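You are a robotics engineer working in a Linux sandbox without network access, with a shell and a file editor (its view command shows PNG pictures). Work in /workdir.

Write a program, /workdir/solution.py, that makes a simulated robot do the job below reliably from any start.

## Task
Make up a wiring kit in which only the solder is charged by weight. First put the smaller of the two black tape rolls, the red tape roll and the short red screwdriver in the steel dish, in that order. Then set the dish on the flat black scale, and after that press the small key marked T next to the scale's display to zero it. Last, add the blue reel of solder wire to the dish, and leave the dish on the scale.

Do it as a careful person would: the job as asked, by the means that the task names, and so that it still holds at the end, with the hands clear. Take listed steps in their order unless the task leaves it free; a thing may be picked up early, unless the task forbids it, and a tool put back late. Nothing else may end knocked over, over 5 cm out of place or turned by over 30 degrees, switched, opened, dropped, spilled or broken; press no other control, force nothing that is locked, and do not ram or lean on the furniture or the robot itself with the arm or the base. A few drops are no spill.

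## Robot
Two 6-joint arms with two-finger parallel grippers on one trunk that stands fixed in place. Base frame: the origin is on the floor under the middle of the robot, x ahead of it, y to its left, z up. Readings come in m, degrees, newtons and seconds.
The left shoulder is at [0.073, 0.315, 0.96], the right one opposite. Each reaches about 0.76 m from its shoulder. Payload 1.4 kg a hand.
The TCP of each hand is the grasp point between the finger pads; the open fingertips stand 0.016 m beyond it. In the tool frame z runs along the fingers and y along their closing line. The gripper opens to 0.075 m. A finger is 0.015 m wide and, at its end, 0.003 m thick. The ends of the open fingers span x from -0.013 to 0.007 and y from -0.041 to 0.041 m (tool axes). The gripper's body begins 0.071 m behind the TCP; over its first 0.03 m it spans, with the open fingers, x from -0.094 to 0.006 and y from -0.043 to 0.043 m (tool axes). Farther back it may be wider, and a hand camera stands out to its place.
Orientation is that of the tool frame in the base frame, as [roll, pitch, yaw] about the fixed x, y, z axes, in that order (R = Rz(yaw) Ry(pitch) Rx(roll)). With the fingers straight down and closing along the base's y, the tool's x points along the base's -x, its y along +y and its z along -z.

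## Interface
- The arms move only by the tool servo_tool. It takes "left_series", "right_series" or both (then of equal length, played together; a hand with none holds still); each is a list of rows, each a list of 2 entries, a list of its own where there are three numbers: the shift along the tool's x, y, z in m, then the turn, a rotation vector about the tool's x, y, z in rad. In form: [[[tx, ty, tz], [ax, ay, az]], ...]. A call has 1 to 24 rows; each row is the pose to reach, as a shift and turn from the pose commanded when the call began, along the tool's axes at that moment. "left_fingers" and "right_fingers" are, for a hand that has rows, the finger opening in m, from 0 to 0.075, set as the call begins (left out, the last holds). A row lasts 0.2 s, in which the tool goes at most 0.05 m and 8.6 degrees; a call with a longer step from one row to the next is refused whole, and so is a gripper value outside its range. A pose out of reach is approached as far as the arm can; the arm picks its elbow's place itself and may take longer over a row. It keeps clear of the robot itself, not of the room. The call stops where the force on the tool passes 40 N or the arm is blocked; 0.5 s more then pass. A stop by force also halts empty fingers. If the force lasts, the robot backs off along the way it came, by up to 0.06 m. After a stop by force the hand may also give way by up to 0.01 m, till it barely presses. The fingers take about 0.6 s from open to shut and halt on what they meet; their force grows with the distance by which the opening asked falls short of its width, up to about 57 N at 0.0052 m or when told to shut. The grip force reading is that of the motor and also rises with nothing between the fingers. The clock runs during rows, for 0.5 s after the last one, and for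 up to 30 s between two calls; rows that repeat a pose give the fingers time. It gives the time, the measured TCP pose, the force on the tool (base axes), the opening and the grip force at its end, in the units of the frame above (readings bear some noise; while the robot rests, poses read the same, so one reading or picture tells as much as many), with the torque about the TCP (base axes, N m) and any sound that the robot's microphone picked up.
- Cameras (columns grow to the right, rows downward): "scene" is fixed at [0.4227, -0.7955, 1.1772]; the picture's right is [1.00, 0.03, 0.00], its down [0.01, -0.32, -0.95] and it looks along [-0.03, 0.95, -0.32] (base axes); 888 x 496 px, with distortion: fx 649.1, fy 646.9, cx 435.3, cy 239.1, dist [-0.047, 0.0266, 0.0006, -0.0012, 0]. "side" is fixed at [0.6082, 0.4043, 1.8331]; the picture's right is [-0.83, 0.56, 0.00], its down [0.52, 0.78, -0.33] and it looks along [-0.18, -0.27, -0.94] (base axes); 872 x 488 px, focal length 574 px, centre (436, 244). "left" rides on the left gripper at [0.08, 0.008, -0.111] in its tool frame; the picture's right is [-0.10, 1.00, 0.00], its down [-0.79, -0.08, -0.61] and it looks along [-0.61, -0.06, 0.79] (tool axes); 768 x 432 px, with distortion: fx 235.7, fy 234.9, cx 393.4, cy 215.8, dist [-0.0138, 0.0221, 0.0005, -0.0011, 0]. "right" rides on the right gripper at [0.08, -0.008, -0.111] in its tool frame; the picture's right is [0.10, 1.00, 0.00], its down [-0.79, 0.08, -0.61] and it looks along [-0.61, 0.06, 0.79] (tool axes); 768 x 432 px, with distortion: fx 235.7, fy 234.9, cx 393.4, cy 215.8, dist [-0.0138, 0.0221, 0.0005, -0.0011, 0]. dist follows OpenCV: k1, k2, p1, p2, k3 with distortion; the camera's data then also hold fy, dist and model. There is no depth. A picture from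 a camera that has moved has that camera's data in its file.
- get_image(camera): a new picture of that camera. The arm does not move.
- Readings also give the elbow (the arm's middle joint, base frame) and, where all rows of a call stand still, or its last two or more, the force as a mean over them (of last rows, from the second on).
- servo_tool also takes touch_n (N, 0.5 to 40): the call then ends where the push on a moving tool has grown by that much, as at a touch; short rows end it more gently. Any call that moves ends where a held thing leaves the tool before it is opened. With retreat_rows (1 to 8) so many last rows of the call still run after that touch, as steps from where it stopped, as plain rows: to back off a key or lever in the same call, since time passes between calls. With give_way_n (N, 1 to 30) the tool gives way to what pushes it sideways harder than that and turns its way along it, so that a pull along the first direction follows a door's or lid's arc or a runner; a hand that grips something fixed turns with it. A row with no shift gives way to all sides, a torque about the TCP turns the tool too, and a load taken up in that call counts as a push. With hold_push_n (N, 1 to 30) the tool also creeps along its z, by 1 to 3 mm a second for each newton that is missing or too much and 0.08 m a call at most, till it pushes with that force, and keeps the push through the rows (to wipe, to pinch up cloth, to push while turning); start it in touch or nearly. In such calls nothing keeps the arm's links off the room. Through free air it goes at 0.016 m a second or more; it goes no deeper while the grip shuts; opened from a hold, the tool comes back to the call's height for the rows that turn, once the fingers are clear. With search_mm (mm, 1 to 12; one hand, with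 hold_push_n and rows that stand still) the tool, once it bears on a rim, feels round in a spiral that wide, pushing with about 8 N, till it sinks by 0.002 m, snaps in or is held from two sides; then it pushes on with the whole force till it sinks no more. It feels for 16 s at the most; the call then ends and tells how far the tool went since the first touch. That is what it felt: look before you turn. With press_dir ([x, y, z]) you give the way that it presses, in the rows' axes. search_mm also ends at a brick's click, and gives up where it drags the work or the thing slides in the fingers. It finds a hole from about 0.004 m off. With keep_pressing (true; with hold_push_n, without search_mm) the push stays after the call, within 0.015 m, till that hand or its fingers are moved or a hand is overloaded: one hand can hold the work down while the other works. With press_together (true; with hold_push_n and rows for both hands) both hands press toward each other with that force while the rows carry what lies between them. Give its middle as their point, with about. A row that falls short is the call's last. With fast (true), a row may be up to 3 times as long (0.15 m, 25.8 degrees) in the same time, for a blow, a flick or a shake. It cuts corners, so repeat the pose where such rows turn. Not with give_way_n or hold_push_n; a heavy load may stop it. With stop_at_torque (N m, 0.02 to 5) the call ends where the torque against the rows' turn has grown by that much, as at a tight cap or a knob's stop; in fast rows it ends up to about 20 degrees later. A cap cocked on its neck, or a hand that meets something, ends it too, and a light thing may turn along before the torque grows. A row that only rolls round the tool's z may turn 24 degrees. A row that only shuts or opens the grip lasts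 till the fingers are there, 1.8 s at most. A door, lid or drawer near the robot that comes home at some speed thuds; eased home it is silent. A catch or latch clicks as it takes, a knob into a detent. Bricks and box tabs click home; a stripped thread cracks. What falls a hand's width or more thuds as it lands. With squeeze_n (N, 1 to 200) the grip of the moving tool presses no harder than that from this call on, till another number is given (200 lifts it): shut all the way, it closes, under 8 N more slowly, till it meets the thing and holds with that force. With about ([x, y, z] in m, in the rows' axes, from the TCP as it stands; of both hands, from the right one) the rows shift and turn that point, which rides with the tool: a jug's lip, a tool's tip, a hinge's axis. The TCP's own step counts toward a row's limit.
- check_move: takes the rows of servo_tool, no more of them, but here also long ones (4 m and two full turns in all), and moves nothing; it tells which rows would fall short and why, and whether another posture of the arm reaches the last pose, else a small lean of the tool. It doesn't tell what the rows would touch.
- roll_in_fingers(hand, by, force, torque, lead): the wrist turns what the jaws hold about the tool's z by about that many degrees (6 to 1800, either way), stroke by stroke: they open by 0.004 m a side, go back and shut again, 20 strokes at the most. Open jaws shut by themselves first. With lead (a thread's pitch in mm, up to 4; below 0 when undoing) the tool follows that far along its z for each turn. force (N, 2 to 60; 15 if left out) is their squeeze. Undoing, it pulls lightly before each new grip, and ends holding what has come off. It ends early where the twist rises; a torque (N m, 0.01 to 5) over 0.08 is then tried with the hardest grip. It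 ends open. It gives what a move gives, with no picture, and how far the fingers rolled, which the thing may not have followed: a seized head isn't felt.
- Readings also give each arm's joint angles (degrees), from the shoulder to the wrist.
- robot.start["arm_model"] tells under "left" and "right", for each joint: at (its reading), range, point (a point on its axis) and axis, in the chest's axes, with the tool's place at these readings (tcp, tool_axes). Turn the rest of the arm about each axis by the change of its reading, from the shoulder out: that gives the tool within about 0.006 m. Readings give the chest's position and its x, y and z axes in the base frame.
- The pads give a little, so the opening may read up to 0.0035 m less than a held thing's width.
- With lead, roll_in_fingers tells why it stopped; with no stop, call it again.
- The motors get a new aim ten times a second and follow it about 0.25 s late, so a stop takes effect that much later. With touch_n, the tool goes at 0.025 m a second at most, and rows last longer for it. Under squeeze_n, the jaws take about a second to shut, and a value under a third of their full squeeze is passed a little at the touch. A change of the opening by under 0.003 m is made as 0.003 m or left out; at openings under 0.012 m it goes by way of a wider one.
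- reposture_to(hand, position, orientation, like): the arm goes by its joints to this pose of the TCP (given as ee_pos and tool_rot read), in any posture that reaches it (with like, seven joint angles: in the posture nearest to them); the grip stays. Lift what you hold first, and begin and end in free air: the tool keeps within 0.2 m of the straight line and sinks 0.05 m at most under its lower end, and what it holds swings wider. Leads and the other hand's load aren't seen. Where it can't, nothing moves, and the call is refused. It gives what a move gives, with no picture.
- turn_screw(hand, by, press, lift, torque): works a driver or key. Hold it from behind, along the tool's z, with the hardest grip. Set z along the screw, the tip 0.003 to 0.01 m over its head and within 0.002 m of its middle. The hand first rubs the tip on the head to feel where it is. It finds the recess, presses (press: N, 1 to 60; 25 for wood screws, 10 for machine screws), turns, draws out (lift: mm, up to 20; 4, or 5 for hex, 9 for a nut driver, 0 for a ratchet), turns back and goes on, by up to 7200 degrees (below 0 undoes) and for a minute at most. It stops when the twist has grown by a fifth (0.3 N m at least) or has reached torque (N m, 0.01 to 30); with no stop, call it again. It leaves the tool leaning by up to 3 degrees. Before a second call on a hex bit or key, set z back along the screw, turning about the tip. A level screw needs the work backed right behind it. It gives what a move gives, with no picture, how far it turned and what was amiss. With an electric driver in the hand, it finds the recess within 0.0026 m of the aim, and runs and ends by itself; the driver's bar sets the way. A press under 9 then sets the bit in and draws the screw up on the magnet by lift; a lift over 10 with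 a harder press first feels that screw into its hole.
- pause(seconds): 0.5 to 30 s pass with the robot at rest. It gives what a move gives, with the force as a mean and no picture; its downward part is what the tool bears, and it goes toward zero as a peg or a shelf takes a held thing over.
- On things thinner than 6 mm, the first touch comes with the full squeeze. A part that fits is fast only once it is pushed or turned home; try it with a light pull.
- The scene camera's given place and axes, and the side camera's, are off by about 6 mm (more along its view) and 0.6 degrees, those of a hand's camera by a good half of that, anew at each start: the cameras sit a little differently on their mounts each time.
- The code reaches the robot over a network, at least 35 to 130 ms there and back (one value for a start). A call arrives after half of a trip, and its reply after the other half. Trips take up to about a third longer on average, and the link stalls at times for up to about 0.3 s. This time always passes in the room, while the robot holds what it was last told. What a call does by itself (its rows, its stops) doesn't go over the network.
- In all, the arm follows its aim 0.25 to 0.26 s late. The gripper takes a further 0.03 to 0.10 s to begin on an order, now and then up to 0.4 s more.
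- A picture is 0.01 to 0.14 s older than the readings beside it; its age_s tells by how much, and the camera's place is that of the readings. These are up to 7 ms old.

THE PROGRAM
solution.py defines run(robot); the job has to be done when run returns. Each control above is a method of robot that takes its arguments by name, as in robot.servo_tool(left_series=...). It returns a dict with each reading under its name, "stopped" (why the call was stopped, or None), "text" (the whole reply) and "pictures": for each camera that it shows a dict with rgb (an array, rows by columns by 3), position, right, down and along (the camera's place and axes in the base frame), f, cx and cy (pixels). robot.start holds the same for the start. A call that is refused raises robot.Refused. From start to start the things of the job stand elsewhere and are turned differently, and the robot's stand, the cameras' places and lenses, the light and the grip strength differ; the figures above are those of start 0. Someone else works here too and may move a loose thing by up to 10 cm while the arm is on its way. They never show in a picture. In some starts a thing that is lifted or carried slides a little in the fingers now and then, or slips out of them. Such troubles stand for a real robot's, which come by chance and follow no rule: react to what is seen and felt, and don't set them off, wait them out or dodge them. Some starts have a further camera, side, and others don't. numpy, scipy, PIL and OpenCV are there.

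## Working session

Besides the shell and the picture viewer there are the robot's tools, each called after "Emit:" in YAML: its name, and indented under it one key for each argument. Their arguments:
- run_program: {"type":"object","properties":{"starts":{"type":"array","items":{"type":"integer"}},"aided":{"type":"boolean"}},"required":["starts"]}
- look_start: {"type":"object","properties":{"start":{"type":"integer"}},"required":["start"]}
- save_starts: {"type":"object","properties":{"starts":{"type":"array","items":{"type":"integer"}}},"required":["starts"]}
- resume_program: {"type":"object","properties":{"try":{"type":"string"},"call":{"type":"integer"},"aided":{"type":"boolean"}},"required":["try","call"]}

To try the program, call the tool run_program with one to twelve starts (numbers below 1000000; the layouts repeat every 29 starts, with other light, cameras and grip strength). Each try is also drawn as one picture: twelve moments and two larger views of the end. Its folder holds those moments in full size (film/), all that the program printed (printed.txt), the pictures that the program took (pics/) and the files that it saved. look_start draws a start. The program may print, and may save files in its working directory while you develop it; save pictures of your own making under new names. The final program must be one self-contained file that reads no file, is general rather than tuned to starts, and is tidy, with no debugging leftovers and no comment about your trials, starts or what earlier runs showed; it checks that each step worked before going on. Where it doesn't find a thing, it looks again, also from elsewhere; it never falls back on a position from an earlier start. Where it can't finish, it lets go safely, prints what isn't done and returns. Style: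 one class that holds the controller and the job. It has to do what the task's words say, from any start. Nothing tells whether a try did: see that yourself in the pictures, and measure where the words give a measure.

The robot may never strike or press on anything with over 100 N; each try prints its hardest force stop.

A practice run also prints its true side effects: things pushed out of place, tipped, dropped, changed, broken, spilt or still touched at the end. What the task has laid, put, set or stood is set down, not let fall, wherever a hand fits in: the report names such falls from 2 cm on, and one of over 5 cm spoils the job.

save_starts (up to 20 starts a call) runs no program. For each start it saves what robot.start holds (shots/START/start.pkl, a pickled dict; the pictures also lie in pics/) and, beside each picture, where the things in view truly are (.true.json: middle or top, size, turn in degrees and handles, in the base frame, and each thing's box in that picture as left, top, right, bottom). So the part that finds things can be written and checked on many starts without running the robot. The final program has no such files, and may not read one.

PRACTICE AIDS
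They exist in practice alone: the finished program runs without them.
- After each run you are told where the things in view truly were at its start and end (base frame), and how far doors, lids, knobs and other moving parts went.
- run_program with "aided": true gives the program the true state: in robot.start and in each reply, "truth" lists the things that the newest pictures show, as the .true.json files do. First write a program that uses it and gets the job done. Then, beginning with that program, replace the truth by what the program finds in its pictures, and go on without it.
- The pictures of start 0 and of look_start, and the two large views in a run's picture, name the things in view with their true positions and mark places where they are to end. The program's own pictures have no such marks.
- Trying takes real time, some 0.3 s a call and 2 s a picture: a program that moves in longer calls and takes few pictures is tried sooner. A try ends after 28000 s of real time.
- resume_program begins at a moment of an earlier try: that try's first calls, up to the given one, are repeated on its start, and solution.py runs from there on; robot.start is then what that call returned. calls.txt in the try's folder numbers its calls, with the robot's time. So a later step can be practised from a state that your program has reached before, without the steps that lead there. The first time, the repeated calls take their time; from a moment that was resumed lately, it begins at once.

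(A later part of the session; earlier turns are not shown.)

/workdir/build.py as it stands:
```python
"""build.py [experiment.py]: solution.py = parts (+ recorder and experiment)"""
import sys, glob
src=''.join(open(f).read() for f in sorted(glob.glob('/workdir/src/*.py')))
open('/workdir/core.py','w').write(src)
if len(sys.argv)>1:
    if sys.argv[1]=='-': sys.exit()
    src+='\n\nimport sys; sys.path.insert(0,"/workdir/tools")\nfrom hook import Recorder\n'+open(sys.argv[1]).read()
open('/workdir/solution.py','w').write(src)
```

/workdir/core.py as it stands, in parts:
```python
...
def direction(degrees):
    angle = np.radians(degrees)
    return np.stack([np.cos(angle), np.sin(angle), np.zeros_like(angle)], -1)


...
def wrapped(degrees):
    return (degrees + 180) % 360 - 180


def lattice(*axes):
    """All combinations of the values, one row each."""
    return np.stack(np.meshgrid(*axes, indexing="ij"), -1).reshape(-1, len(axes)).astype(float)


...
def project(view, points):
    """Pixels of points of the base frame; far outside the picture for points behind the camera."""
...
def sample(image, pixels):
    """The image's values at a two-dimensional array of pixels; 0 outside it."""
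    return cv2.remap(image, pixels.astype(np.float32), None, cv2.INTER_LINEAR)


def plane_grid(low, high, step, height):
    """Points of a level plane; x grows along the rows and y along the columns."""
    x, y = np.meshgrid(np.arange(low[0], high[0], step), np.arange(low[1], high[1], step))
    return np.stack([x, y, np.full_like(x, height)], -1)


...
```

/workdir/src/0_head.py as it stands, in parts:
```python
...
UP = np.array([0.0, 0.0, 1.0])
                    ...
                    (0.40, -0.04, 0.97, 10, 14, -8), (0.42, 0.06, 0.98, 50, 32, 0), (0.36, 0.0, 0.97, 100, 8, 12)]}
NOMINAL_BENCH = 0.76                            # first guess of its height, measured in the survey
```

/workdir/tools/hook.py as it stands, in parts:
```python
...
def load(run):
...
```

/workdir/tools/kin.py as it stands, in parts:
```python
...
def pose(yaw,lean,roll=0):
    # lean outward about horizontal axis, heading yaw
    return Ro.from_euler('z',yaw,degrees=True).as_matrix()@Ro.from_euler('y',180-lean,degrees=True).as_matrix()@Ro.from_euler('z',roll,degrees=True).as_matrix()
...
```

View /workdir/view/a.png

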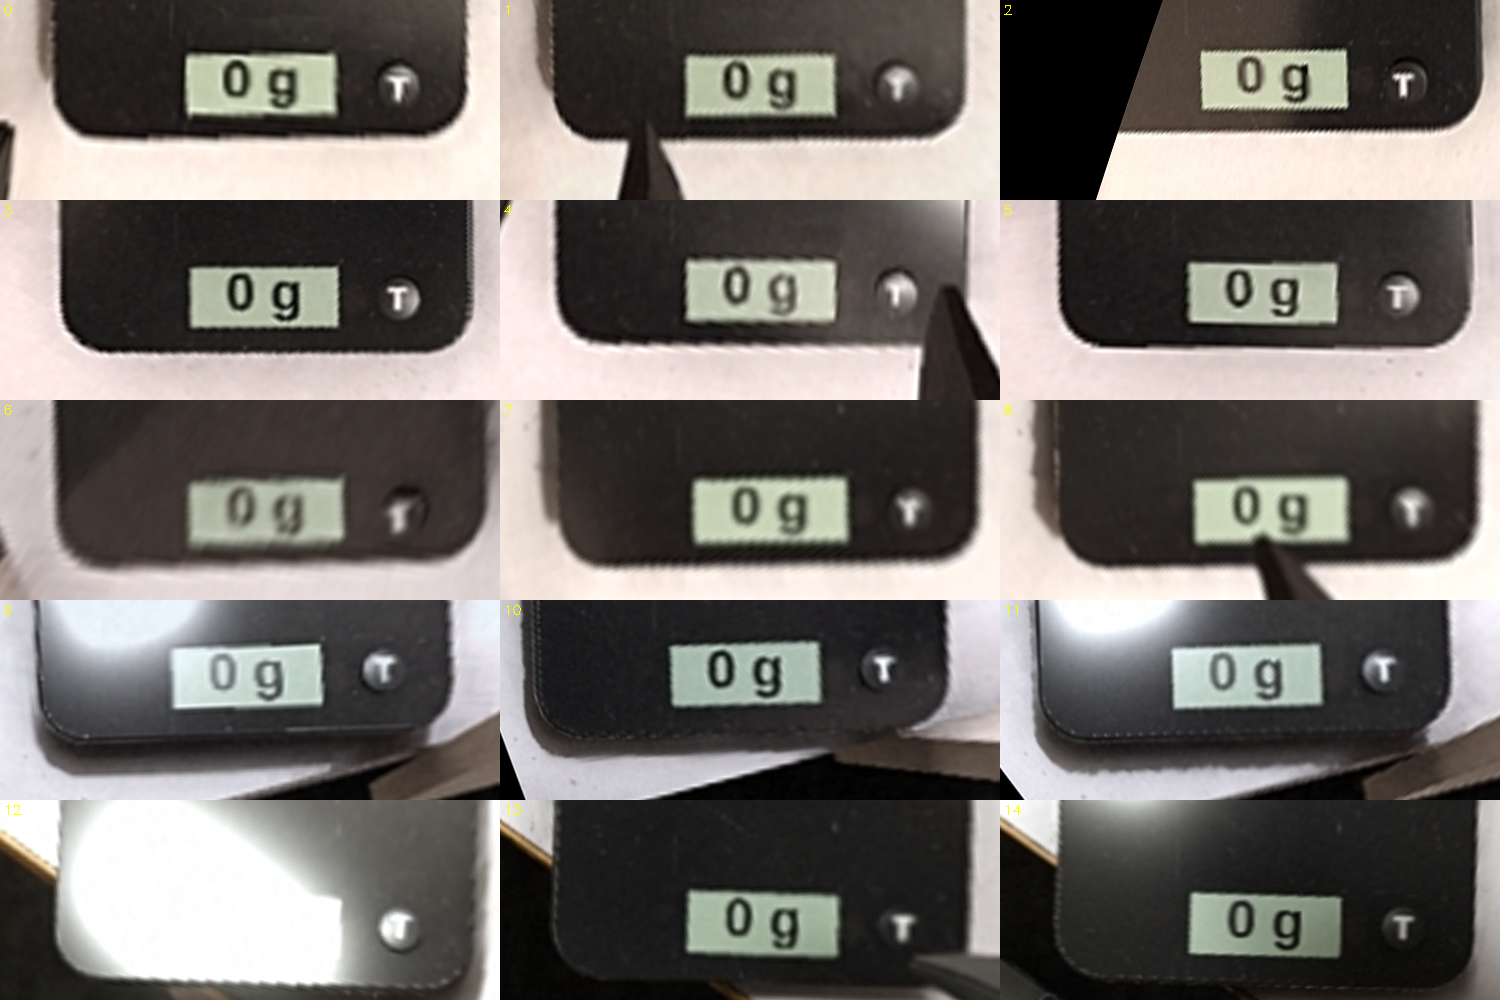

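```bash
cd /workdir/src
cat > c_things.py <<'E'
# ------------------------------------------------------------------ things

def ring(radius, count=24, depth=0.0):
    return radius * direction(np.arange(count) * 360 / count) - depth * UP


def patch(xs, ys):
    return lattice(xs, ys, [0])


def box_edge(half_x, half_y, corner, grow):
    """Points along the straight sides of a rectangle, moved outward by grow."""
    along = np.linspace(-1, 1, 5)
    return np.r_[patch(along * (half_x - corner), [-half_y - grow, half_y + grow]),
                 patch([-half_x - grow, half_x + grow], along * (half_y - corner))]


def handle_side(grow):
    """Points along both sides of the screwdriver's handle, moved outward by grow."""
    along, radius = np.array(HANDLE).T
    return np.r_[np.c_[along, radius + grow, 0 * along], np.c_[along, -radius - grow, 0 * along]]


def cue(channel, absent, present, at, against=None):
    """Evidence for a thing: a channel's value at its points, or the contrast with other points."""
    return Record(channel=channel, middle=(absent + present) / 2, half=(present - absent) / 2, count=len(at),
                  points=at if against is None else np.r_[at, against])


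# A thing's origin is the middle of its top face; for the screwdriver, the thickest place of its handle's axis,
# with x toward the blade; for the scale, the middle of its display, with x toward the key.
HANDLE = [(-0.013, 0.0105), (-0.006, 0.013), (0.002, 0.0135), (0.010, 0.012), (0.018, 0.0095), (0.028, 0.0075),
          (0.038, 0.0085)]                      # places along the screwdriver and its radius there
BUTT, FERRULE, BLADE = -0.019, 0.044, 0.072
SCALE_MIDDLE = np.array([0.0, 0.0857, 0.0])
KEY = np.array([0.055, 0.0, 0.003])
DISH_DEPTH, DISH_FLOOR = 0.027, 0.062           # from the rim to the floor; the floor's radius
THINGS = {
    "black tape": Record(radius=0.023, height=0.019, turns=1, cues=[
        cue("light", 0.0, 0.2, ring(0.0176), ring(0.021)), cue("light", 0.0, 0.15, ring(0.0176), ring(0.0143)),
        cue("light", 0.8, 0.5, ring(0.021, 12)), cue("red", 0.4, 0.2, ring(0.021, 12))]),
    "red tape": Record(radius=0.0285, height=0.016, turns=1, cues=[
        cue("red", 0.2, 0.5, ring(0.0235, 12)), cue("red", 0.0, 0.45, ring(0.0265), ring(0.0305)),
        cue("red", 0.0, 0.45, ring(0.0215), ring(0.0172)), cue("red", 0.45, 0.25, ring(0.007, 6))]),
    "screwdriver": Record(radius=0.0135, height=0.0135, turns=24, cues=[
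        cue("red", 0.2, 0.5, patch([-0.007, 0.007], [-0.005, 0.005])),
        cue("red", 0.2, 0.5, patch([0.02, 0.028, 0.036], [-0.003, 0.003])),
        cue("red", 0.0, 0.55, handle_side(-0.002), handle_side(0.003)),
        cue("red", 0.0, 0.55, patch([BUTT + 0.003], [-0.003, 0.003]), patch([BUTT - 0.008], [-0.003, 0.003])),
        cue("red", 0.0, 0.55, patch([FERRULE - 0.003], [-0.003, 0.003]), patch([FERRULE + 0.007], [-0.003, 0.003]))]),
    "reel": Record(radius=0.026, height=0.028, turns=1, cues=[
        cue("blue", 0.05, 0.25, ring(0.0215, 12)), cue("blue", 0.0, 0.3, ring(0.019), ring(0.015)),
        cue("blue", 0.0, 0.3, ring(0.0245), ring(0.028)), cue("light", 0.6, 0.9, ring(0.0135, 8))]),
    "dish": Record(radius=0.073, height=0.044, turns=1, cues=[
        cue("edge", 0.0, 0.08, ring(0.073, 36)), cue("across", 0.0, 0.2, ring(0.0705, 48), ring(0.0765, 48)),
        cue("edge", 0.0, 0.05, ring(0.073, 48), ring(0.079, 48)), cue("colour", 0.4, 0.2, ring(0.068, 16))]),
    "scale": Record(radius=0.0, height=0.018, turns=36, cues=[
        cue("green", 0.0, 0.04, patch([-0.008, 0.008], [-0.008, 0.008])),
        cue("light", 0.0, 0.5, box_edge(0.03, 0.012, 0.003, -0.0012), box_edge(0.03, 0.012, 0.003, 0.0012)),
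        cue("light", 0.0, 0.3, box_edge(0.03, 0.012, 0.005, -0.003), box_edge(0.03, 0.012, 0.005, 0.006)),
        cue("light", 0.8, 0.5, patch([-0.06, -0.045, 0.04, 0.07], [0.02, 0.035])),
        cue("light", 0.0, 0.25, patch([-0.003, 0, 0.003], [0.0035]) + KEY, patch([-0.003, 0, 0.003], [0.012]) + KEY)]),
}


def add_channels(view, bench):
    """Colour channels of a picture, balanced on the brightest part of the bench, and a map of where it is bare."""
    pixels = project(view, plane_grid(*WORKSPACE, 0.005, bench))
    colours = sample(view.rgb, pixels)[sample(view.clear, pixels) > 0.99].astype(np.float32)
    white = np.median(colours[colours.min(1) >= np.percentile(colours.min(1), 85)], axis=0)
    view.tone = view.rgb / np.maximum(white, 120)
    red, green, blue = cv2.split(view.tone)
    most, least = view.tone.max(2), view.tone.min(2)
    light = np.sqrt(view.tone.mean(2))
    view.channels = {"light": light, "across": light,
                     "edge": np.hypot(cv2.Sobel(light, -1, 1, 0), cv2.Sobel(light, -1, 0, 1)) / 8,
                     "red": (red - green - 0.7 * np.abs(green - blue)) / (red + 0.12),
                     "blue": (blue - red) / (blue + 0.12), "colour": (most - least) / (most + 0.25),
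                     "green": (green - (red + blue) / 2) / (green + 0.12) * (least > 0.6 * most)}


def place_points(places, points):
    """Points of a thing in the base frame, for each place (x, y, z, turn in degrees)."""
    along = direction(places[..., 3])[..., None, :]
    return places[..., None, :3] + points[:, :1] * along + points[:, 1:2] * np.cross(UP, along) + points[:, 2:] * UP


def likeness(cues, places, views):
    """From 0 to 1: how well all the cues are met at each place, over the views that show it."""
    product = 1
    for each in cues:
        met, seen = np.zeros((2, len(places)))
        points = place_points(places, each.points)
        for view in views:
            offsets = view.pose[:3, 3] - places[:, :3]
            distance = norm(offsets, axis=1)
            worth = np.clip(offsets[:, 2] / distance - 0.3, 0, 1) * np.minimum(0.3 / distance, 1.5) ** 2
            pixels = project(view, points)
            value, clear = sample(view.channels[each.channel], pixels), sample(view.clear, pixels) > 0.99
            if len(each.points) > each.count:
                value, clear = value[:, :each.count] - value[:, each.count:], clear[:, :each.count] & clear[:, each.count:]
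            value = np.abs(value) if each.channel == "across" else value
            met += worth * (clear * (0.5 + 0.5 * np.tanh((value - each.middle) / each.half))).mean(1)
            seen += worth * clear.mean(1)
        product = product * (met + 0.01) / (seen + 0.08)
    return product ** (1 / len(cues))


def refine(cues, place, views, reach):
    """Climb to the best place nearby; reach is the first step for each coordinate."""
    steps = lattice(*[[-1, -0.4, 0, 0.4, 1] if size else [0] for size in reach]) * reach
    steps = steps[np.random.default_rng(0).permutation(len(steps))[:125]]
    for shrink in (1, 1, 0.6, 0.6, 0.35, 0.2, 0.1):
        places = np.r_[[place], place + shrink * steps]
        scores = likeness(cues, places, views)
        place = places[scores.argmax()]
    return place, scores.max()


def search(thing, views, low, high, heights):
    """Candidates for a thing within a rectangle, best first, each as (place, likeness)."""
    places = lattice(np.arange(low[0], high[0], 0.003), np.arange(low[1], high[1], 0.003), heights, [0])
    scores = np.concatenate([likeness(thing.cues[:1], part, views) for part in np.array_split(places, len(places) // 20000 + 1)])
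    places = places[np.argsort(-scores)[:max(300, len(places) // 50)]]
    places = (places[:, None] + np.outer(np.arange(thing.turns) * 360 / thing.turns, [0, 0, 0, 1])).reshape(-1, 4)
    scores = np.concatenate([likeness(thing.cues, part, views) for part in np.array_split(places, len(places) // 20000 + 1)])
    found = []
    for _ in range(4):
        best = places[scores.argmax()]
        found.append(refine(thing.cues, best, views, [0.002, 0.002, 0.003 * (len(views) > 1), 5 * (thing.turns > 1)]))
        scores[(norm(places[:, :3] - best[:3], axis=1) < 0.012) & (np.abs(wrapped(places[:, 3] - best[3])) < 40)] = 0
    return sorted(found, key=lambda candidate: -candidate[1])


E
python3 - <<'E'
s=open('0_head.py').read()
s=s.replace("NOMINAL_BENCH =","WORKSPACE = ((0.26, -0.48), (0.86, 0.56))       # corners of the area that is searched and mapped\nNOMINAL_BENCH =")
open('0_head.py','w').write(s)
E
cd ..; python3 build.py -; cat >> tools/dev.py <<'E'
TN={'black tape':'black tape','red tape':'red tape','screwdriver':'short screwdriver','reel':'solder reel','dish':'steel parts dish','scale':'kitchen scale'}
def trueplace(name,tr):
    t=tr[TN[name]]; c=np.array(t['centre']); y=t.get('yaw',0)
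    if name=='scale': return np.r_[c+[0,0,0.009]-0.0857*direction(y+90.),y]
    if name=='screwdriver': return np.r_[c-0.028*direction(y+107.)+[0,0,0.0035],y+107]
    if name=='reel': return np.r_[c+[0,0,0.005]-0.0045*direction(float(y)),0]
    return np.r_[c+[0,0,t['size'][2]/2],0]
E
cat > /tmp/t9.py <<'E'
import sys; sys.path[:0]=['/workdir/tools','/tmp']
from dev import *
for run in sys.argv[1:]:
    V,T,tr=pickle.load(open(run+'/views.pkl','rb')); print(run)
    for v in V: add_channels(v,0.76)
    for n,th in THINGS.items():
        t=time.time(); H=0.76+th.height+np.array([0,0.016] if n=='black tape' else [0])
        F=search(th,V,*WORKSPACE,H); tp=trueplace(n,tr); p,s=F[0]
        e=(p-tp)*[1e3,1e3,1e3,1]; e[3]=wrapped(e[3]); oth=[(round(float(q[1]),2),q[0][:3].round(2).tolist()) for q in F[1:] if norm(q[0][:3]-p[:3])>0.01 or abs(wrapped(q[0][3]-p[3]))>30]
        print(f'  {n:12s} {time.time()-t:.0f}s s={s:.2f}',e,[round(float(likeness([c],p[None],V)[0]),2) for c in th.cues],oth[:1])
E
python3 /tmp/t9.py runs/009_start1 runs/009_start3
```

```text
runs/009_start1
  black tape   21s s=0.79 [-6.4  4.4 -5.7  0. ] [0.78, 0.9, 0.66, 0.85] [(0.56, [0.74, 0.04, 0.78])]
  red tape     4s s=0.57 [-7.5  3.9 -5.7  0. ] [0.55, 0.46, 0.44, 0.94] [(0.38, [0.56, 0.39, 0.76])]
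  screwdriver  6s s=0.71 [-7.6  5.2 -7.9  0. ] [0.79, 0.85, 0.55, 0.59, 0.82] [(0.67, [0.58, 0.37, 0.76])]
  reel         4s s=0.88 [-4.3  4.2 -5.6  0. ] [0.95, 0.88, 0.76, 0.95] [(0.62, [0.42, 0.02, 0.79])]
  dish         11s s=0.74 [-7.7  3.5 -1.6  0. ] [0.68, 0.66, 0.68, 0.96] [(0.52, [0.57, 0.27, 0.8])]
  scale        16s s=0.85 [-3.3  4.9 -5.7  0.5] [0.95, 0.67, 0.94, 0.83, 0.89] [(0.57, [0.55, -0.17, 0.77])]
runs/009_start3
  black tape   22s s=0.79 [-7.   5.5 -5.4  0. ] [0.8, 0.83, 0.7, 0.82] [(0.59, [0.32, -0.36, 0.78])]
  red tape     3s s=0.55 [-7.9  5.4 -5.3  0. ] [0.53, 0.43, 0.42, 0.95] [(0.39, [0.46, 0.55, 0.78])]
  screwdriver  6s s=0.70 [-8.8  7.7 -7.1  0.1] [0.77, 0.83, 0.56, 0.6, 0.76] [(0.69, [0.53, 0.27, 0.76])]
  reel         4s s=0.88 [-4.2  3.2 -7.1  0. ] [0.96, 0.93, 0.87, 0.78] [(0.44, [0.63, -0.26, 0.78])]
  dish         12s s=0.73 [-7.9  4.6 -1.4  0. ] [0.66, 0.68, 0.65, 0.97] [(0.52, [0.52, 0.17, 0.8])]
  scale        22s s=0.82 [-2.2  3.2 -6.1  0. ] [0.89, 0.69, 0.89, 0.83, 0.81] [(0.53, [0.49, -0.27, 0.77])]
```

```bash
cd /workdir; ls; ls src tools exp runs; wc -l src/*.py; cat build.py
```

```text
build.py
core.py
exp
pics
runs
shots
solution.py
src
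start0
tools
view
exp:
e1.py

runs:
003_start0
004_start0
004_start2
004_start3
004_start9
005_start0
005_start7
006_start0
007_start0
008_start1
008_start12
008_start19
008_start25
008_start3
008_start9
009_start1
009_start12
009_start19
009_start3
009_start9

src:
0_head.py
a_geometry.py
b_camera.py
c_things.py
f_motion.py

tools:
__pycache__
ba.py
crops.py
dev.py
fr.py
geo.py
hook.py
kin.py
mont.py
reg.py
summ.py
tips.py
   40 src/0_head.py
  134 src/a_geometry.py
  141 src/b_camera.py
  134 src/c_things.py
  173 src/f_motion.py
  622 total
"""build.py [experiment.py]: solution.py = parts (+ recorder and experiment)"""
import sys, glob
src=''.join(open(f).read() for f in sorted(glob.glob('/workdir/src/*.py')))
open('/workdir/core.py','w').write(src)
if len(sys.argv)>1:
    if sys.argv[1]=='-': sys.exit()
    src+='\n\nimport sys; sys.path.insert(0,"/workdir/tools")\nfrom hook import Recorder\n'+open(sys.argv[1]).read()
open('/workdir/solution.py','w').write(src)
```

```bash
cd /workdir; cat src/0_head.py src/a_geometry.py
```

```text
"""Make up a wiring kit: fill the dish, set it on the scale, zero the scale, add the solder."""
from types import SimpleNamespace as Record

import cv2
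import numpy as np
from numpy.linalg import norm
from scipy import ndimage, optimize, sparse
from scipy.spatial.distance import cdist
from scipy.spatial.transform import Rotation

# The robot. Lengths are in metres.
SIDES = {"left": 1, "right": -1}
JOINTS = [0, 1, 3, 4, 5, 6]                     # the readings' third angle belongs to no joint
STRAIGHT_ELBOW = np.radians(14)
OPEN = 0.075
FINGERTIPS = np.array([[0.006, -0.039, 0.016], [0.006, 0.039, 0.016]])      # as the hand's camera sees them, open
FINGER = [(0.016, -0.004, 0.003), (-0.004, -0.02, 0.008), (-0.035, -0.046, 0.017), (-0.047, -0.085, 0.02),
          (-0.066, -0.094, 0.024)]              # sections in the tool frame: z, far side's x, thickness
FINGER_BACK = 0.006                             # x of the straight side, which faces the camera
UP = np.array([0.0, 0.0, 1.0])

# Expected spreads: joint offsets, joint sag, shift and turn of the camera on its mount; one pose; one ray.
ERROR_SPREAD = np.r_[np.radians([2.5] * 6 + [8] * 6), [0.004] * 3, np.radians([0.4] * 3)]
POSE_SPREAD = np.r_[[0.001] * 3, np.radians([0.15] * 3)]
RAY_NOISE = 0.0017

# Poses of the tools above all clutter: x, y, z, heading, lean, tilt.
PARKED = {"left": (0.24, 0.47, 1.0, 30, 0, 0), "right": (0.24, -0.47, 1.0, -30, 0, 0)}
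SURVEY = {"left": [(0.38, 0.44, 0.97, 0, 3, 0), (0.49, 0.40, 0.99, -65, 2, -20), (0.40, 0.30, 0.97, -75, 0, -6),
                   (0.45, 0.30, 0.97, -5, 10, 0), (0.57, 0.30, 1.01, -75, 0, -30), (0.55, 0.27, 1.01, 70, 0, 28),
                   (0.41, 0.22, 0.97, 50, 0, 8), (0.42, 0.12, 0.98, -10, 14, -10), (0.44, 0.04, 0.98, -50, 26, 0),
                   (0.36, 0.06, 0.97, -90, 5, -4)],
          "right": [(0.38, -0.36, 0.98, 15, 2, 0), (0.42, -0.28, 0.99, 70, 0, 12), (0.44, -0.22, 0.98, 0, 10, -6),
                    (0.40, -0.20, 0.97, -55, 0, -6), (0.50, -0.10, 1.01, -45, 8, -26), (0.52, -0.12, 1.01, 85, 10, 26),
                    (0.40, -0.04, 0.97, 10, 14, -8), (0.42, 0.06, 0.98, 50, 32, 0), (0.36, 0.0, 0.97, 100, 8, 12)]}
WORKSPACE = ((0.26, -0.48), (0.86, 0.56))       # corners of the area that is searched and mapped
NOMINAL_BENCH = 0.76                            # first guess of its height, measured in the survey



# ---------------------------------------------------------------- geometry

def unit(v):
    return v / np.maximum(norm(v, axis=-1, keepdims=True), 1e-12)


def skew(v):
    return np.cross(np.eye(3), v[..., None, :])


def make_pose(rotation, position):
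    """4 x 4 poses from rotation matrices and positions; both may be stacks."""
    position = np.asarray(position, float)
    pose = np.zeros(np.broadcast_shapes(rotation.shape[:-2], position.shape[:-1]) + (4, 4))
    pose[..., :3, :3], pose[..., :3, 3], pose[..., 3, 3] = rotation, position, 1
    return pose


def tool_pose(position, heading, lean=0, tilt=0):
    """Fingers down, their tips leaning out along the heading and tilted across it (degrees)."""
    angles = np.stack(np.broadcast_arrays(heading, 180 - np.asarray(lean), tilt), -1)
    rotation = Rotation.from_euler("ZYX", angles.reshape(-1, 3), degrees=True).as_matrix()
    return make_pose(rotation.reshape(angles.shape + (3,)), position)


def shifted(pose, shift):
    return make_pose(pose[..., :3, :3], pose[..., :3, 3] + shift)


def difference(pose, other):
    """Shift and turn (base axes) that lead from other to pose."""
    turn = pose[..., :3, :3] @ np.swapaxes(other[..., :3, :3], -1, -2)
    turn = Rotation.from_matrix(turn.reshape(-1, 3, 3)).as_rotvec().reshape(turn.shape[:-1])
    return np.concatenate([pose[..., :3, 3] - other[..., :3, 3], turn], -1)


def nudged(pose, step):
    """The pose after a shift and turn as difference() gives them."""
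    turn = Rotation.from_rotvec(step[..., 3:].reshape(-1, 3)).as_matrix()
    turn = turn.reshape(step.shape[:-1] + (3, 3))
    return make_pose(turn @ pose[..., :3, :3], pose[..., :3, 3] + step[..., :3])


def blend(start, end, share):
    return nudged(start, share * difference(end, start))


def transform(pose, points):
    return points @ np.swapaxes(pose[..., :3, :3], -1, -2) + pose[..., None, :3, 3]


def direction(degrees):
    angle = np.radians(degrees)
    return np.stack([np.cos(angle), np.sin(angle), np.zeros_like(angle)], -1)


def bearing(vector):
    return np.degrees(np.arctan2(vector[..., 1], vector[..., 0]))


def wrapped(degrees):
    return (degrees + 180) % 360 - 180


def lattice(*axes):
    """All combinations of the values, one row each."""
    return np.stack(np.meshgrid(*axes, indexing="ij"), -1).reshape(-1, len(axes)).astype(float)


# -------------------------------------------------------------- kinematics

def read_arm(model, chest):
    """The six real joints of an arm as twists in the base frame."""
    points = transform(chest, np.array(model["point"])[JOINTS])
    axes = unit(np.array(model["axis"])[JOINTS] @ chest[:3, :3].T)
    twists = np.zeros((6, 4, 4))
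    twists[:, :3, :3], twists[:, :3, 3] = skew(axes), np.cross(points, axes)
    tool = make_pose(Rotation.from_matrix(np.transpose(model["tool_axes"])).as_matrix(), model["tcp"])
    limits = np.radians(model["range"])[JOINTS]
    limits[2, 0] = STRAIGHT_ELBOW
    return Record(points=points, axes=axes, twists=twists, tool=chest @ tool, limits=limits,
                  zero=np.radians(model["at"])[JOINTS])


def forward(arm, angles):
    """Tool pose, joint axes and joint points at these angles."""
    pose = np.broadcast_to(np.eye(4), angles.shape[:-1] + (4, 4))
    axes, points = [], []
    for joint, twist in enumerate(arm.twists):
        axes.append(pose[..., :3, :3] @ arm.axes[joint])
        points.append(pose[..., :3, :3] @ arm.points[joint] + pose[..., :3, 3])
        turn = (angles[..., joint] - arm.zero[joint])[..., None, None]
        pose = pose @ (np.eye(4) + np.sin(turn) * twist + (1 - np.cos(turn)) * twist @ twist)
    return pose @ arm.tool, np.stack(axes, -2), np.stack(points, -2)


def inverse(arm, poses):
    """Joint angles for the poses, and the degrees left to the nearest limit (below 0: out of reach)."""
    angles = np.zeros(poses.shape[:-2] + (6,)) + np.radians([0, 40, 80, 40, 90, 0])
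    azimuth = bearing(poses[..., :3, 3] - arm.points[0])
    angles[..., 0] = np.radians(azimuth) * arm.axes[0, 2]
    angles[..., 5] = np.radians(wrapped(azimuth + 90 - bearing(poses[..., :3, 1]))) * (arm.axes[5] @ arm.tool[:3, 2])
    for _ in range(12):
        pose, axes, points = forward(arm, angles)
        error = difference(poses, pose) * [1, 1, 1, 0.2, 0.2, 0.2]
        rows = np.concatenate([np.cross(axes, pose[..., None, :3, 3] - points), 0.2 * axes], -1)
        step = np.linalg.solve(rows @ np.swapaxes(rows, -1, -2) + 1e-5 * np.eye(6), rows @ error[..., None])[..., 0]
        step /= np.maximum(1, np.abs(step).max(-1, keepdims=True) / 0.5)
        angles = np.clip(angles + step, *arm.limits.T)
    margin = np.degrees(np.minimum(angles - arm.limits[:, 0], arm.limits[:, 1] - angles).min(-1))
    miss = norm(error, axis=-1)
    return angles, np.where(miss < 0.001, margin, -1000 * miss)


def joint_errors(arm, angles, errors):
    """How far the joints truly stand from their readings: an offset each, and sag under the arm's weight."""
    pose, axes, points = forward(arm, angles)
    forearm = 0.3 * points[..., 2, :] + 0.7 * points[..., 3, :]
    hand = 0.6 * points[..., 5, :] + 0.4 * pose[..., :3, 3]
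    levers = np.stack([forearm] * 3 + [hand] * 3, -2) - points
    return errors[:6] + errors[6:12] * np.cross(axes, levers)[..., 2]


def true_tool(arm, angles, reading, errors):
    """Where the tool truly is when it reads so."""
    actual = forward(arm, angles + joint_errors(arm, angles, errors))[0]
    return actual @ np.linalg.inv(forward(arm, angles)[0]) @ reading


def true_camera(arm, view, errors):
    mount = nudged(view.mount, errors[12:])
    return true_tool(arm, view.angles, view.reading, errors) @ mount
```

```bash
cd /workdir; cat src/b_camera.py src/c_things.py
```

```text
# ----------------------------------------------------------------- cameras

def camera_pose(shot):
    axes = np.transpose([shot["right"], shot["down"], shot["along"]])
    return make_pose(Rotation.from_matrix(axes).as_matrix(), shot["position"])


def project(view, points):
    """Pixels of points of the base frame; far outside the picture for points behind the camera."""
    local = (points - view.pose[:3, 3]) @ view.pose[:3, :3]
    depth = np.maximum(local[..., 2], 1e-4)
    x, y = np.clip(local[..., 0] / depth, -3, 3), np.clip(local[..., 1] / depth, -3, 3)
    k1, k2, p1, p2, k3 = view.dist
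    r2 = x * x + y * y
    radial = 1 + r2 * (k1 + r2 * (k2 + r2 * k3))
    bent = np.stack([x * radial + 2 * p1 * x * y + p2 * (r2 + 2 * x * x),
                     y * radial + 2 * p2 * x * y + p1 * (r2 + 2 * y * y)], -1)
    return bent * np.diag(view.lens)[:2] + view.lens[:2, 2]


def sight_lines(view, pixels):
    """Unit rays through the pixels, in the camera's axes."""
    flat = cv2.undistortPointsIter(np.array(pixels, float).reshape(-1, 1, 2), view.lens, view.dist,
                                   None, None, (cv2.TERM_CRITERIA_COUNT, 20, 0))[:, 0]
    return unit(np.c_[flat, np.ones(len(flat))])


def sample(image, pixels):
    """The image's values at a two-dimensional array of pixels; 0 outside it."""
    return cv2.remap(image, pixels.astype(np.float32), None, cv2.INTER_LINEAR)


def plane_grid(low, high, step, height):
    """Points of a level plane; x grows along the rows and y along the columns."""
    x, y = np.meshgrid(np.arange(low[0], high[0], step), np.arange(low[1], high[1], step))
    return np.stack([x, y, np.full_like(x, height)], -1)


def gripper_parts(gap):
    """Corners of the convex parts of the gripper, in the tool frame."""
    parts = [lattice([-0.094, FINGER_BACK], [-0.05, 0.05], [-0.064, -0.095]), lattice([-0.075, 0], [-0.034, 0.034], [-0.08, -0.16])]
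    for side in (-1, 1):
        sections = [lattice([far, FINGER_BACK], side * (gap / 2 + np.array([0, thick])), [z]) for z, far, thick in FINGER]
        parts += [np.concatenate(pair) for pair in zip(sections, sections[1:])]
    return parts


def clear_part(view, mount, gap):
    """Mask of the pixels that the gripper does not hide."""
    mask = np.ones(view.rgb.shape[:2], np.float32)
    for part in gripper_parts(gap):
        corners = project(Record(pose=mount, lens=view.lens, dist=view.dist), part)
        cv2.fillConvexPoly(mask, cv2.convexHull(np.int32(corners.round())), 0)
    return cv2.erode(mask, np.ones((5, 5)))


def find_fingertips(views):
    """Rays to the tips of the open fingers, which are what stays dark in all pictures of one hand."""
    view, tips = views[0], []
    for expected in project(Record(pose=view.mount, lens=view.lens, dist=view.dist), FINGERTIPS):
        left, top = expected.astype(int) - 22
        patch = np.percentile([each.rgb[top:top + 45, left:left + 45].max(2) for each in views], 80, axis=0)
        patch = cv2.resize(patch, None, fx=4, fy=4, interpolation=cv2.INTER_CUBIC)
        dark = patch < (np.percentile(patch, 3) + np.median(patch)) / 2
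        labels = ndimage.label(dark)[0]
        rows, columns = np.nonzero(labels == np.bincount(labels[-1][dark[-1]], minlength=2).argmax())
        end = rows <= rows.min() + 4
        tips.append([left + (columns[end].mean() - 1.5) / 4, top + (rows[end].mean() - 1.5) / 4])
    return sight_lines(view, tips)


def find_features(view, height):
    """SIFT features of the picture as seen from straight above, so that all views can be compared."""
    centre = view.pose[:3, 3]
    above = centre[2] - height
    step = 0.7 * above / view.lens[0, 0]
    grid = plane_grid(centre - 1.9 * above - 0.05, centre + 1.9 * above + 0.05, 10 * step, height)
    seen = grid[sample(view.clear, project(view, grid)) > 0]
    grid = plane_grid(seen.min(0), seen.max(0) + step, step, height)
    pixels = project(view, grid)
    plan = sample(cv2.cvtColor(view.rgb, cv2.COLOR_RGB2GRAY), pixels)
    usable = cv2.erode(sample(view.clear, pixels), np.ones((9, 9)))
    keys, looks = cv2.SIFT_create(2000, contrastThreshold=0.015).detectAndCompute(plan, np.uint8(usable > 0.99))
    if not keys:
        return Record(places=np.zeros((0, 3)), rays=np.zeros((0, 3)), looks=np.zeros((0, 128)))
    places = grid[0, 0] + np.array([[*np.subtract(key.pt, 0.25), 0] for key in keys]) * step
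    return Record(places=places, rays=sight_lines(view, project(view, places)),
                  looks=np.sqrt(looks / looks.sum(1, keepdims=True)))


def match_features(one, other):
    """Index pairs of features that look alike and fit one motion of the camera."""
    none = np.zeros((0, 2), int)
    if min(len(one.places), len(other.places)) < 15:
        return none
    likeness = one.looks @ other.looks.T
    likeness[cdist(one.places, other.places) > 0.12] = 0
    first, second = np.arange(len(likeness)), likeness.argmax(1)
    best, mutual = likeness.max(1), likeness.argmax(0)[second] == first
    likeness[first, second] = 0
    pairs = np.c_[first, second][mutual & (1 - best < 0.64 * (1 - likeness.max(1)))]
    if len(pairs) < 15:
        return none
    flat = [rays[:, :2] / rays[:, 2:] for rays in (one.rays[pairs[:, 0]], other.rays[pairs[:, 1]])]
    fits = cv2.findEssentialMat(*flat, np.eye(3), cv2.USAC_MAGSAC, 0.999, 0.005)[1]
    return pairs[fits.ravel() > 0] if fits is not None and fits.sum() >= 15 else none


def link_features(features):
    """For every feature, numbered through all pictures: its picture and its landmark (-1: none)."""
    starts = np.cumsum([0] + [len(found.places) for found in features])
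    links = np.concatenate([match_features(features[i], features[j]) + [starts[i], starts[j]]
                            for i in range(len(features)) for j in range(i)])
    graph = sparse.coo_matrix((np.ones(len(links)), links.T), shape=(starts[-1], starts[-1]))
    group = sparse.csgraph.connected_components(graph, directed=False)[1]
    picture = np.repeat(np.arange(len(features)), np.diff(starts))
    sightings = np.bincount(group)
    sound = (sightings > 1) & (sightings == np.bincount(np.unique(np.c_[group, picture], axis=0)[:, 0]))
    return picture, np.where(sound, np.cumsum(sound) - 1, -1)[group]


def ray_misfit(poses, rays, points):
    """Angles between rays and their points, in units of the pixel noise, with their slopes for camera and point."""
    offsets = points - poses[..., :3, 3]
    towards, seen = unit(offsets), (poses[..., :3, :3] @ rays[..., None])[..., 0]
    by_point = (np.eye(3) - towards[:, :, None] * towards[:, None, :]) / norm(offsets, axis=1)[:, None, None]
    by_camera = np.concatenate([-by_point, skew(seen)], 2)
    return (towards - seen) / RAY_NOISE, by_camera / RAY_NOISE, by_point / RAY_NOISE


def block_matrix(blocks, columns, count):
    """Sparse matrix with one block in each block row."""
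    rows, height, width = blocks.shape
    return sparse.bsr_matrix((blocks, columns, np.arange(rows + 1)), shape=(rows * height, count * width)).tocsr()


def slopes(function, at):
    value = function(at)
    return value, np.transpose([(function(at + step) - value) / 1e-6 for step in 1e-6 * np.eye(len(at))])


# ------------------------------------------------------------------ things

def ring(radius, count=24, depth=0.0):
    return radius * direction(np.arange(count) * 360 / count) - depth * UP


def patch(xs, ys):
    return lattice(xs, ys, [0])


def box_edge(half_x, half_y, corner, grow):
    """Points along the straight sides of a rectangle, moved outward by grow."""
    along = np.linspace(-1, 1, 5)
    return np.r_[patch(along * (half_x - corner), [-half_y - grow, half_y + grow]),
                 patch([-half_x - grow, half_x + grow], along * (half_y - corner))]


def handle_side(grow):
    """Points along both sides of the screwdriver's handle, moved outward by grow."""
    along, radius = np.array(HANDLE).T
    return np.r_[np.c_[along, radius + grow, 0 * along], np.c_[along, -radius - grow, 0 * along]]


def cue(channel, absent, present, at, against=None):
    """Evidence for a thing: a channel's value at its points, or the contrast with other points."""
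    return Record(channel=channel, middle=(absent + present) / 2, half=(present - absent) / 2, count=len(at),
                  points=at if against is None else np.r_[at, against])


# A thing's origin is the middle of its top face; for the screwdriver, the thickest place of its handle's axis,
# with x toward the blade; for the scale, the middle of its display, with x toward the key.
HANDLE = [(-0.013, 0.0105), (-0.006, 0.013), (0.002, 0.0135), (0.010, 0.012), (0.018, 0.0095), (0.028, 0.0075),
          (0.038, 0.0085)]                      # places along the screwdriver and its radius there
BUTT, FERRULE, BLADE = -0.019, 0.044, 0.072
SCALE_MIDDLE = np.array([0.0, 0.0857, 0.0])
KEY = np.array([0.055, 0.0, 0.003])
DISH_DEPTH, DISH_FLOOR = 0.027, 0.062           # from the rim to the floor; the floor's radius
THINGS = {
    "black tape": Record(radius=0.023, height=0.019, turns=1, cues=[
        cue("light", 0.0, 0.2, ring(0.0176), ring(0.021)), cue("light", 0.0, 0.15, ring(0.0176), ring(0.0143)),
        cue("light", 0.8, 0.5, ring(0.021, 12)), cue("red", 0.4, 0.2, ring(0.021, 12))]),
    "red tape": Record(radius=0.0285, height=0.016, turns=1, cues=[
        cue("red", 0.2, 0.5, ring(0.0235, 12)), cue("red", 0.0, 0.45, ring(0.0265), ring(0.0305)),
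        cue("red", 0.0, 0.45, ring(0.0215), ring(0.0172)), cue("red", 0.45, 0.25, ring(0.007, 6))]),
    "screwdriver": Record(radius=0.0135, height=0.0135, turns=24, cues=[
        cue("red", 0.2, 0.5, patch([-0.007, 0.007], [-0.005, 0.005])),
        cue("red", 0.2, 0.5, patch([0.02, 0.028, 0.036], [-0.003, 0.003])),
        cue("red", 0.0, 0.55, handle_side(-0.002), handle_side(0.003)),
        cue("red", 0.0, 0.55, patch([BUTT + 0.003], [-0.003, 0.003]), patch([BUTT - 0.008], [-0.003, 0.003])),
        cue("red", 0.0, 0.55, patch([FERRULE - 0.003], [-0.003, 0.003]), patch([FERRULE + 0.007], [-0.003, 0.003]))]),
    "reel": Record(radius=0.026, height=0.028, turns=1, cues=[
        cue("blue", 0.05, 0.25, ring(0.0215, 12)), cue("blue", 0.0, 0.3, ring(0.019), ring(0.015)),
        cue("blue", 0.0, 0.3, ring(0.0245), ring(0.028)), cue("light", 0.6, 0.9, ring(0.0135, 8))]),
    "dish": Record(radius=0.073, height=0.044, turns=1, cues=[
        cue("edge", 0.0, 0.08, ring(0.073, 36)), cue("across", 0.0, 0.2, ring(0.0705, 48), ring(0.0765, 48)),
        cue("edge", 0.0, 0.05, ring(0.073, 48), ring(0.079, 48)), cue("colour", 0.4, 0.2, ring(0.068, 16))]),
    "scale": Record(radius=0.0, height=0.018, turns=36, cues=[
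        cue("green", 0.0, 0.04, patch([-0.008, 0.008], [-0.008, 0.008])),
        cue("light", 0.0, 0.5, box_edge(0.03, 0.012, 0.003, -0.0012), box_edge(0.03, 0.012, 0.003, 0.0012)),
        cue("light", 0.0, 0.3, box_edge(0.03, 0.012, 0.005, -0.003), box_edge(0.03, 0.012, 0.005, 0.006)),
        cue("light", 0.8, 0.5, patch([-0.06, -0.045, 0.04, 0.07], [0.02, 0.035])),
        cue("light", 0.0, 0.25, patch([-0.003, 0, 0.003], [0.0035]) + KEY, patch([-0.003, 0, 0.003], [0.012]) + KEY)]),
}


def add_channels(view, bench):
    """Colour channels of a picture, balanced on the brightest part of the bench, and a map of where it is bare."""
    pixels = project(view, plane_grid(*WORKSPACE, 0.005, bench))
    colours = sample(view.rgb, pixels)[sample(view.clear, pixels) > 0.99].astype(np.float32)
    white = np.median(colours[colours.min(1) >= np.percentile(colours.min(1), 85)], axis=0)
    view.tone = view.rgb / np.maximum(white, 120)
    red, green, blue = cv2.split(view.tone)
    most, least = view.tone.max(2), view.tone.min(2)
    light = np.sqrt(view.tone.mean(2))
    view.channels = {"light": light, "across": light,
                     "edge": np.hypot(cv2.Sobel(light, -1, 1, 0), cv2.Sobel(light, -1, 0, 1)) / 8,
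                     "red": (red - green - 0.7 * np.abs(green - blue)) / (red + 0.12),
                     "blue": (blue - red) / (blue + 0.12), "colour": (most - least) / (most + 0.25),
                     "green": (green - (red + blue) / 2) / (green + 0.12) * (least > 0.6 * most)}


def place_points(places, points):
    """Points of a thing in the base frame, for each place (x, y, z, turn in degrees)."""
    along = direction(places[..., 3])[..., None, :]
    return places[..., None, :3] + points[:, :1] * along + points[:, 1:2] * np.cross(UP, along) + points[:, 2:] * UP


def likeness(cues, places, views):
    """From 0 to 1: how well all the cues are met at each place, over the views that show it."""
    product = 1
    for each in cues:
        met, seen = np.zeros((2, len(places)))
        points = place_points(places, each.points)
        for view in views:
            offsets = view.pose[:3, 3] - places[:, :3]
            distance = norm(offsets, axis=1)
            worth = np.clip(offsets[:, 2] / distance - 0.3, 0, 1) * np.minimum(0.3 / distance, 1.5) ** 2
            pixels = project(view, points)
            value, clear = sample(view.channels[each.channel], pixels), sample(view.clear, pixels) > 0.99
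            if len(each.points) > each.count:
                value, clear = value[:, :each.count] - value[:, each.count:], clear[:, :each.count] & clear[:, each.count:]
            value = np.abs(value) if each.channel == "across" else value
            met += worth * (clear * (0.5 + 0.5 * np.tanh((value - each.middle) / each.half))).mean(1)
            seen += worth * clear.mean(1)
        product = product * (met + 0.01) / (seen + 0.08)
    return product ** (1 / len(cues))


def refine(cues, place, views, reach):
    """Climb to the best place nearby; reach is the first step for each coordinate."""
    steps = lattice(*[[-1, -0.4, 0, 0.4, 1] if size else [0] for size in reach]) * reach
    steps = steps[np.random.default_rng(0).permutation(len(steps))[:125]]
    for shrink in (1, 1, 0.6, 0.6, 0.35, 0.2, 0.1):
        places = np.r_[[place], place + shrink * steps]
        scores = likeness(cues, places, views)
        place = places[scores.argmax()]
    return place, scores.max()


def search(thing, views, low, high, heights):
    """Candidates for a thing within a rectangle, best first, each as (place, likeness)."""
    places = lattice(np.arange(low[0], high[0], 0.003), np.arange(low[1], high[1], 0.003), heights, [0])
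    scores = np.concatenate([likeness(thing.cues[:1], part, views) for part in np.array_split(places, len(places) // 20000 + 1)])
    places = places[np.argsort(-scores)[:max(300, len(places) // 50)]]
    places = (places[:, None] + np.outer(np.arange(thing.turns) * 360 / thing.turns, [0, 0, 0, 1])).reshape(-1, 4)
    scores = np.concatenate([likeness(thing.cues, part, views) for part in np.array_split(places, len(places) // 20000 + 1)])
    found = []
    for _ in range(4):
        best = places[scores.argmax()]
        found.append(refine(thing.cues, best, views, [0.002, 0.002, 0.003 * (len(views) > 1), 5 * (thing.turns > 1)]))
        scores[(norm(places[:, :3] - best[:3], axis=1) < 0.012) & (np.abs(wrapped(places[:, 3] - best[3])) < 40)] = 0
    return sorted(found, key=lambda candidate: -candidate[1])
```

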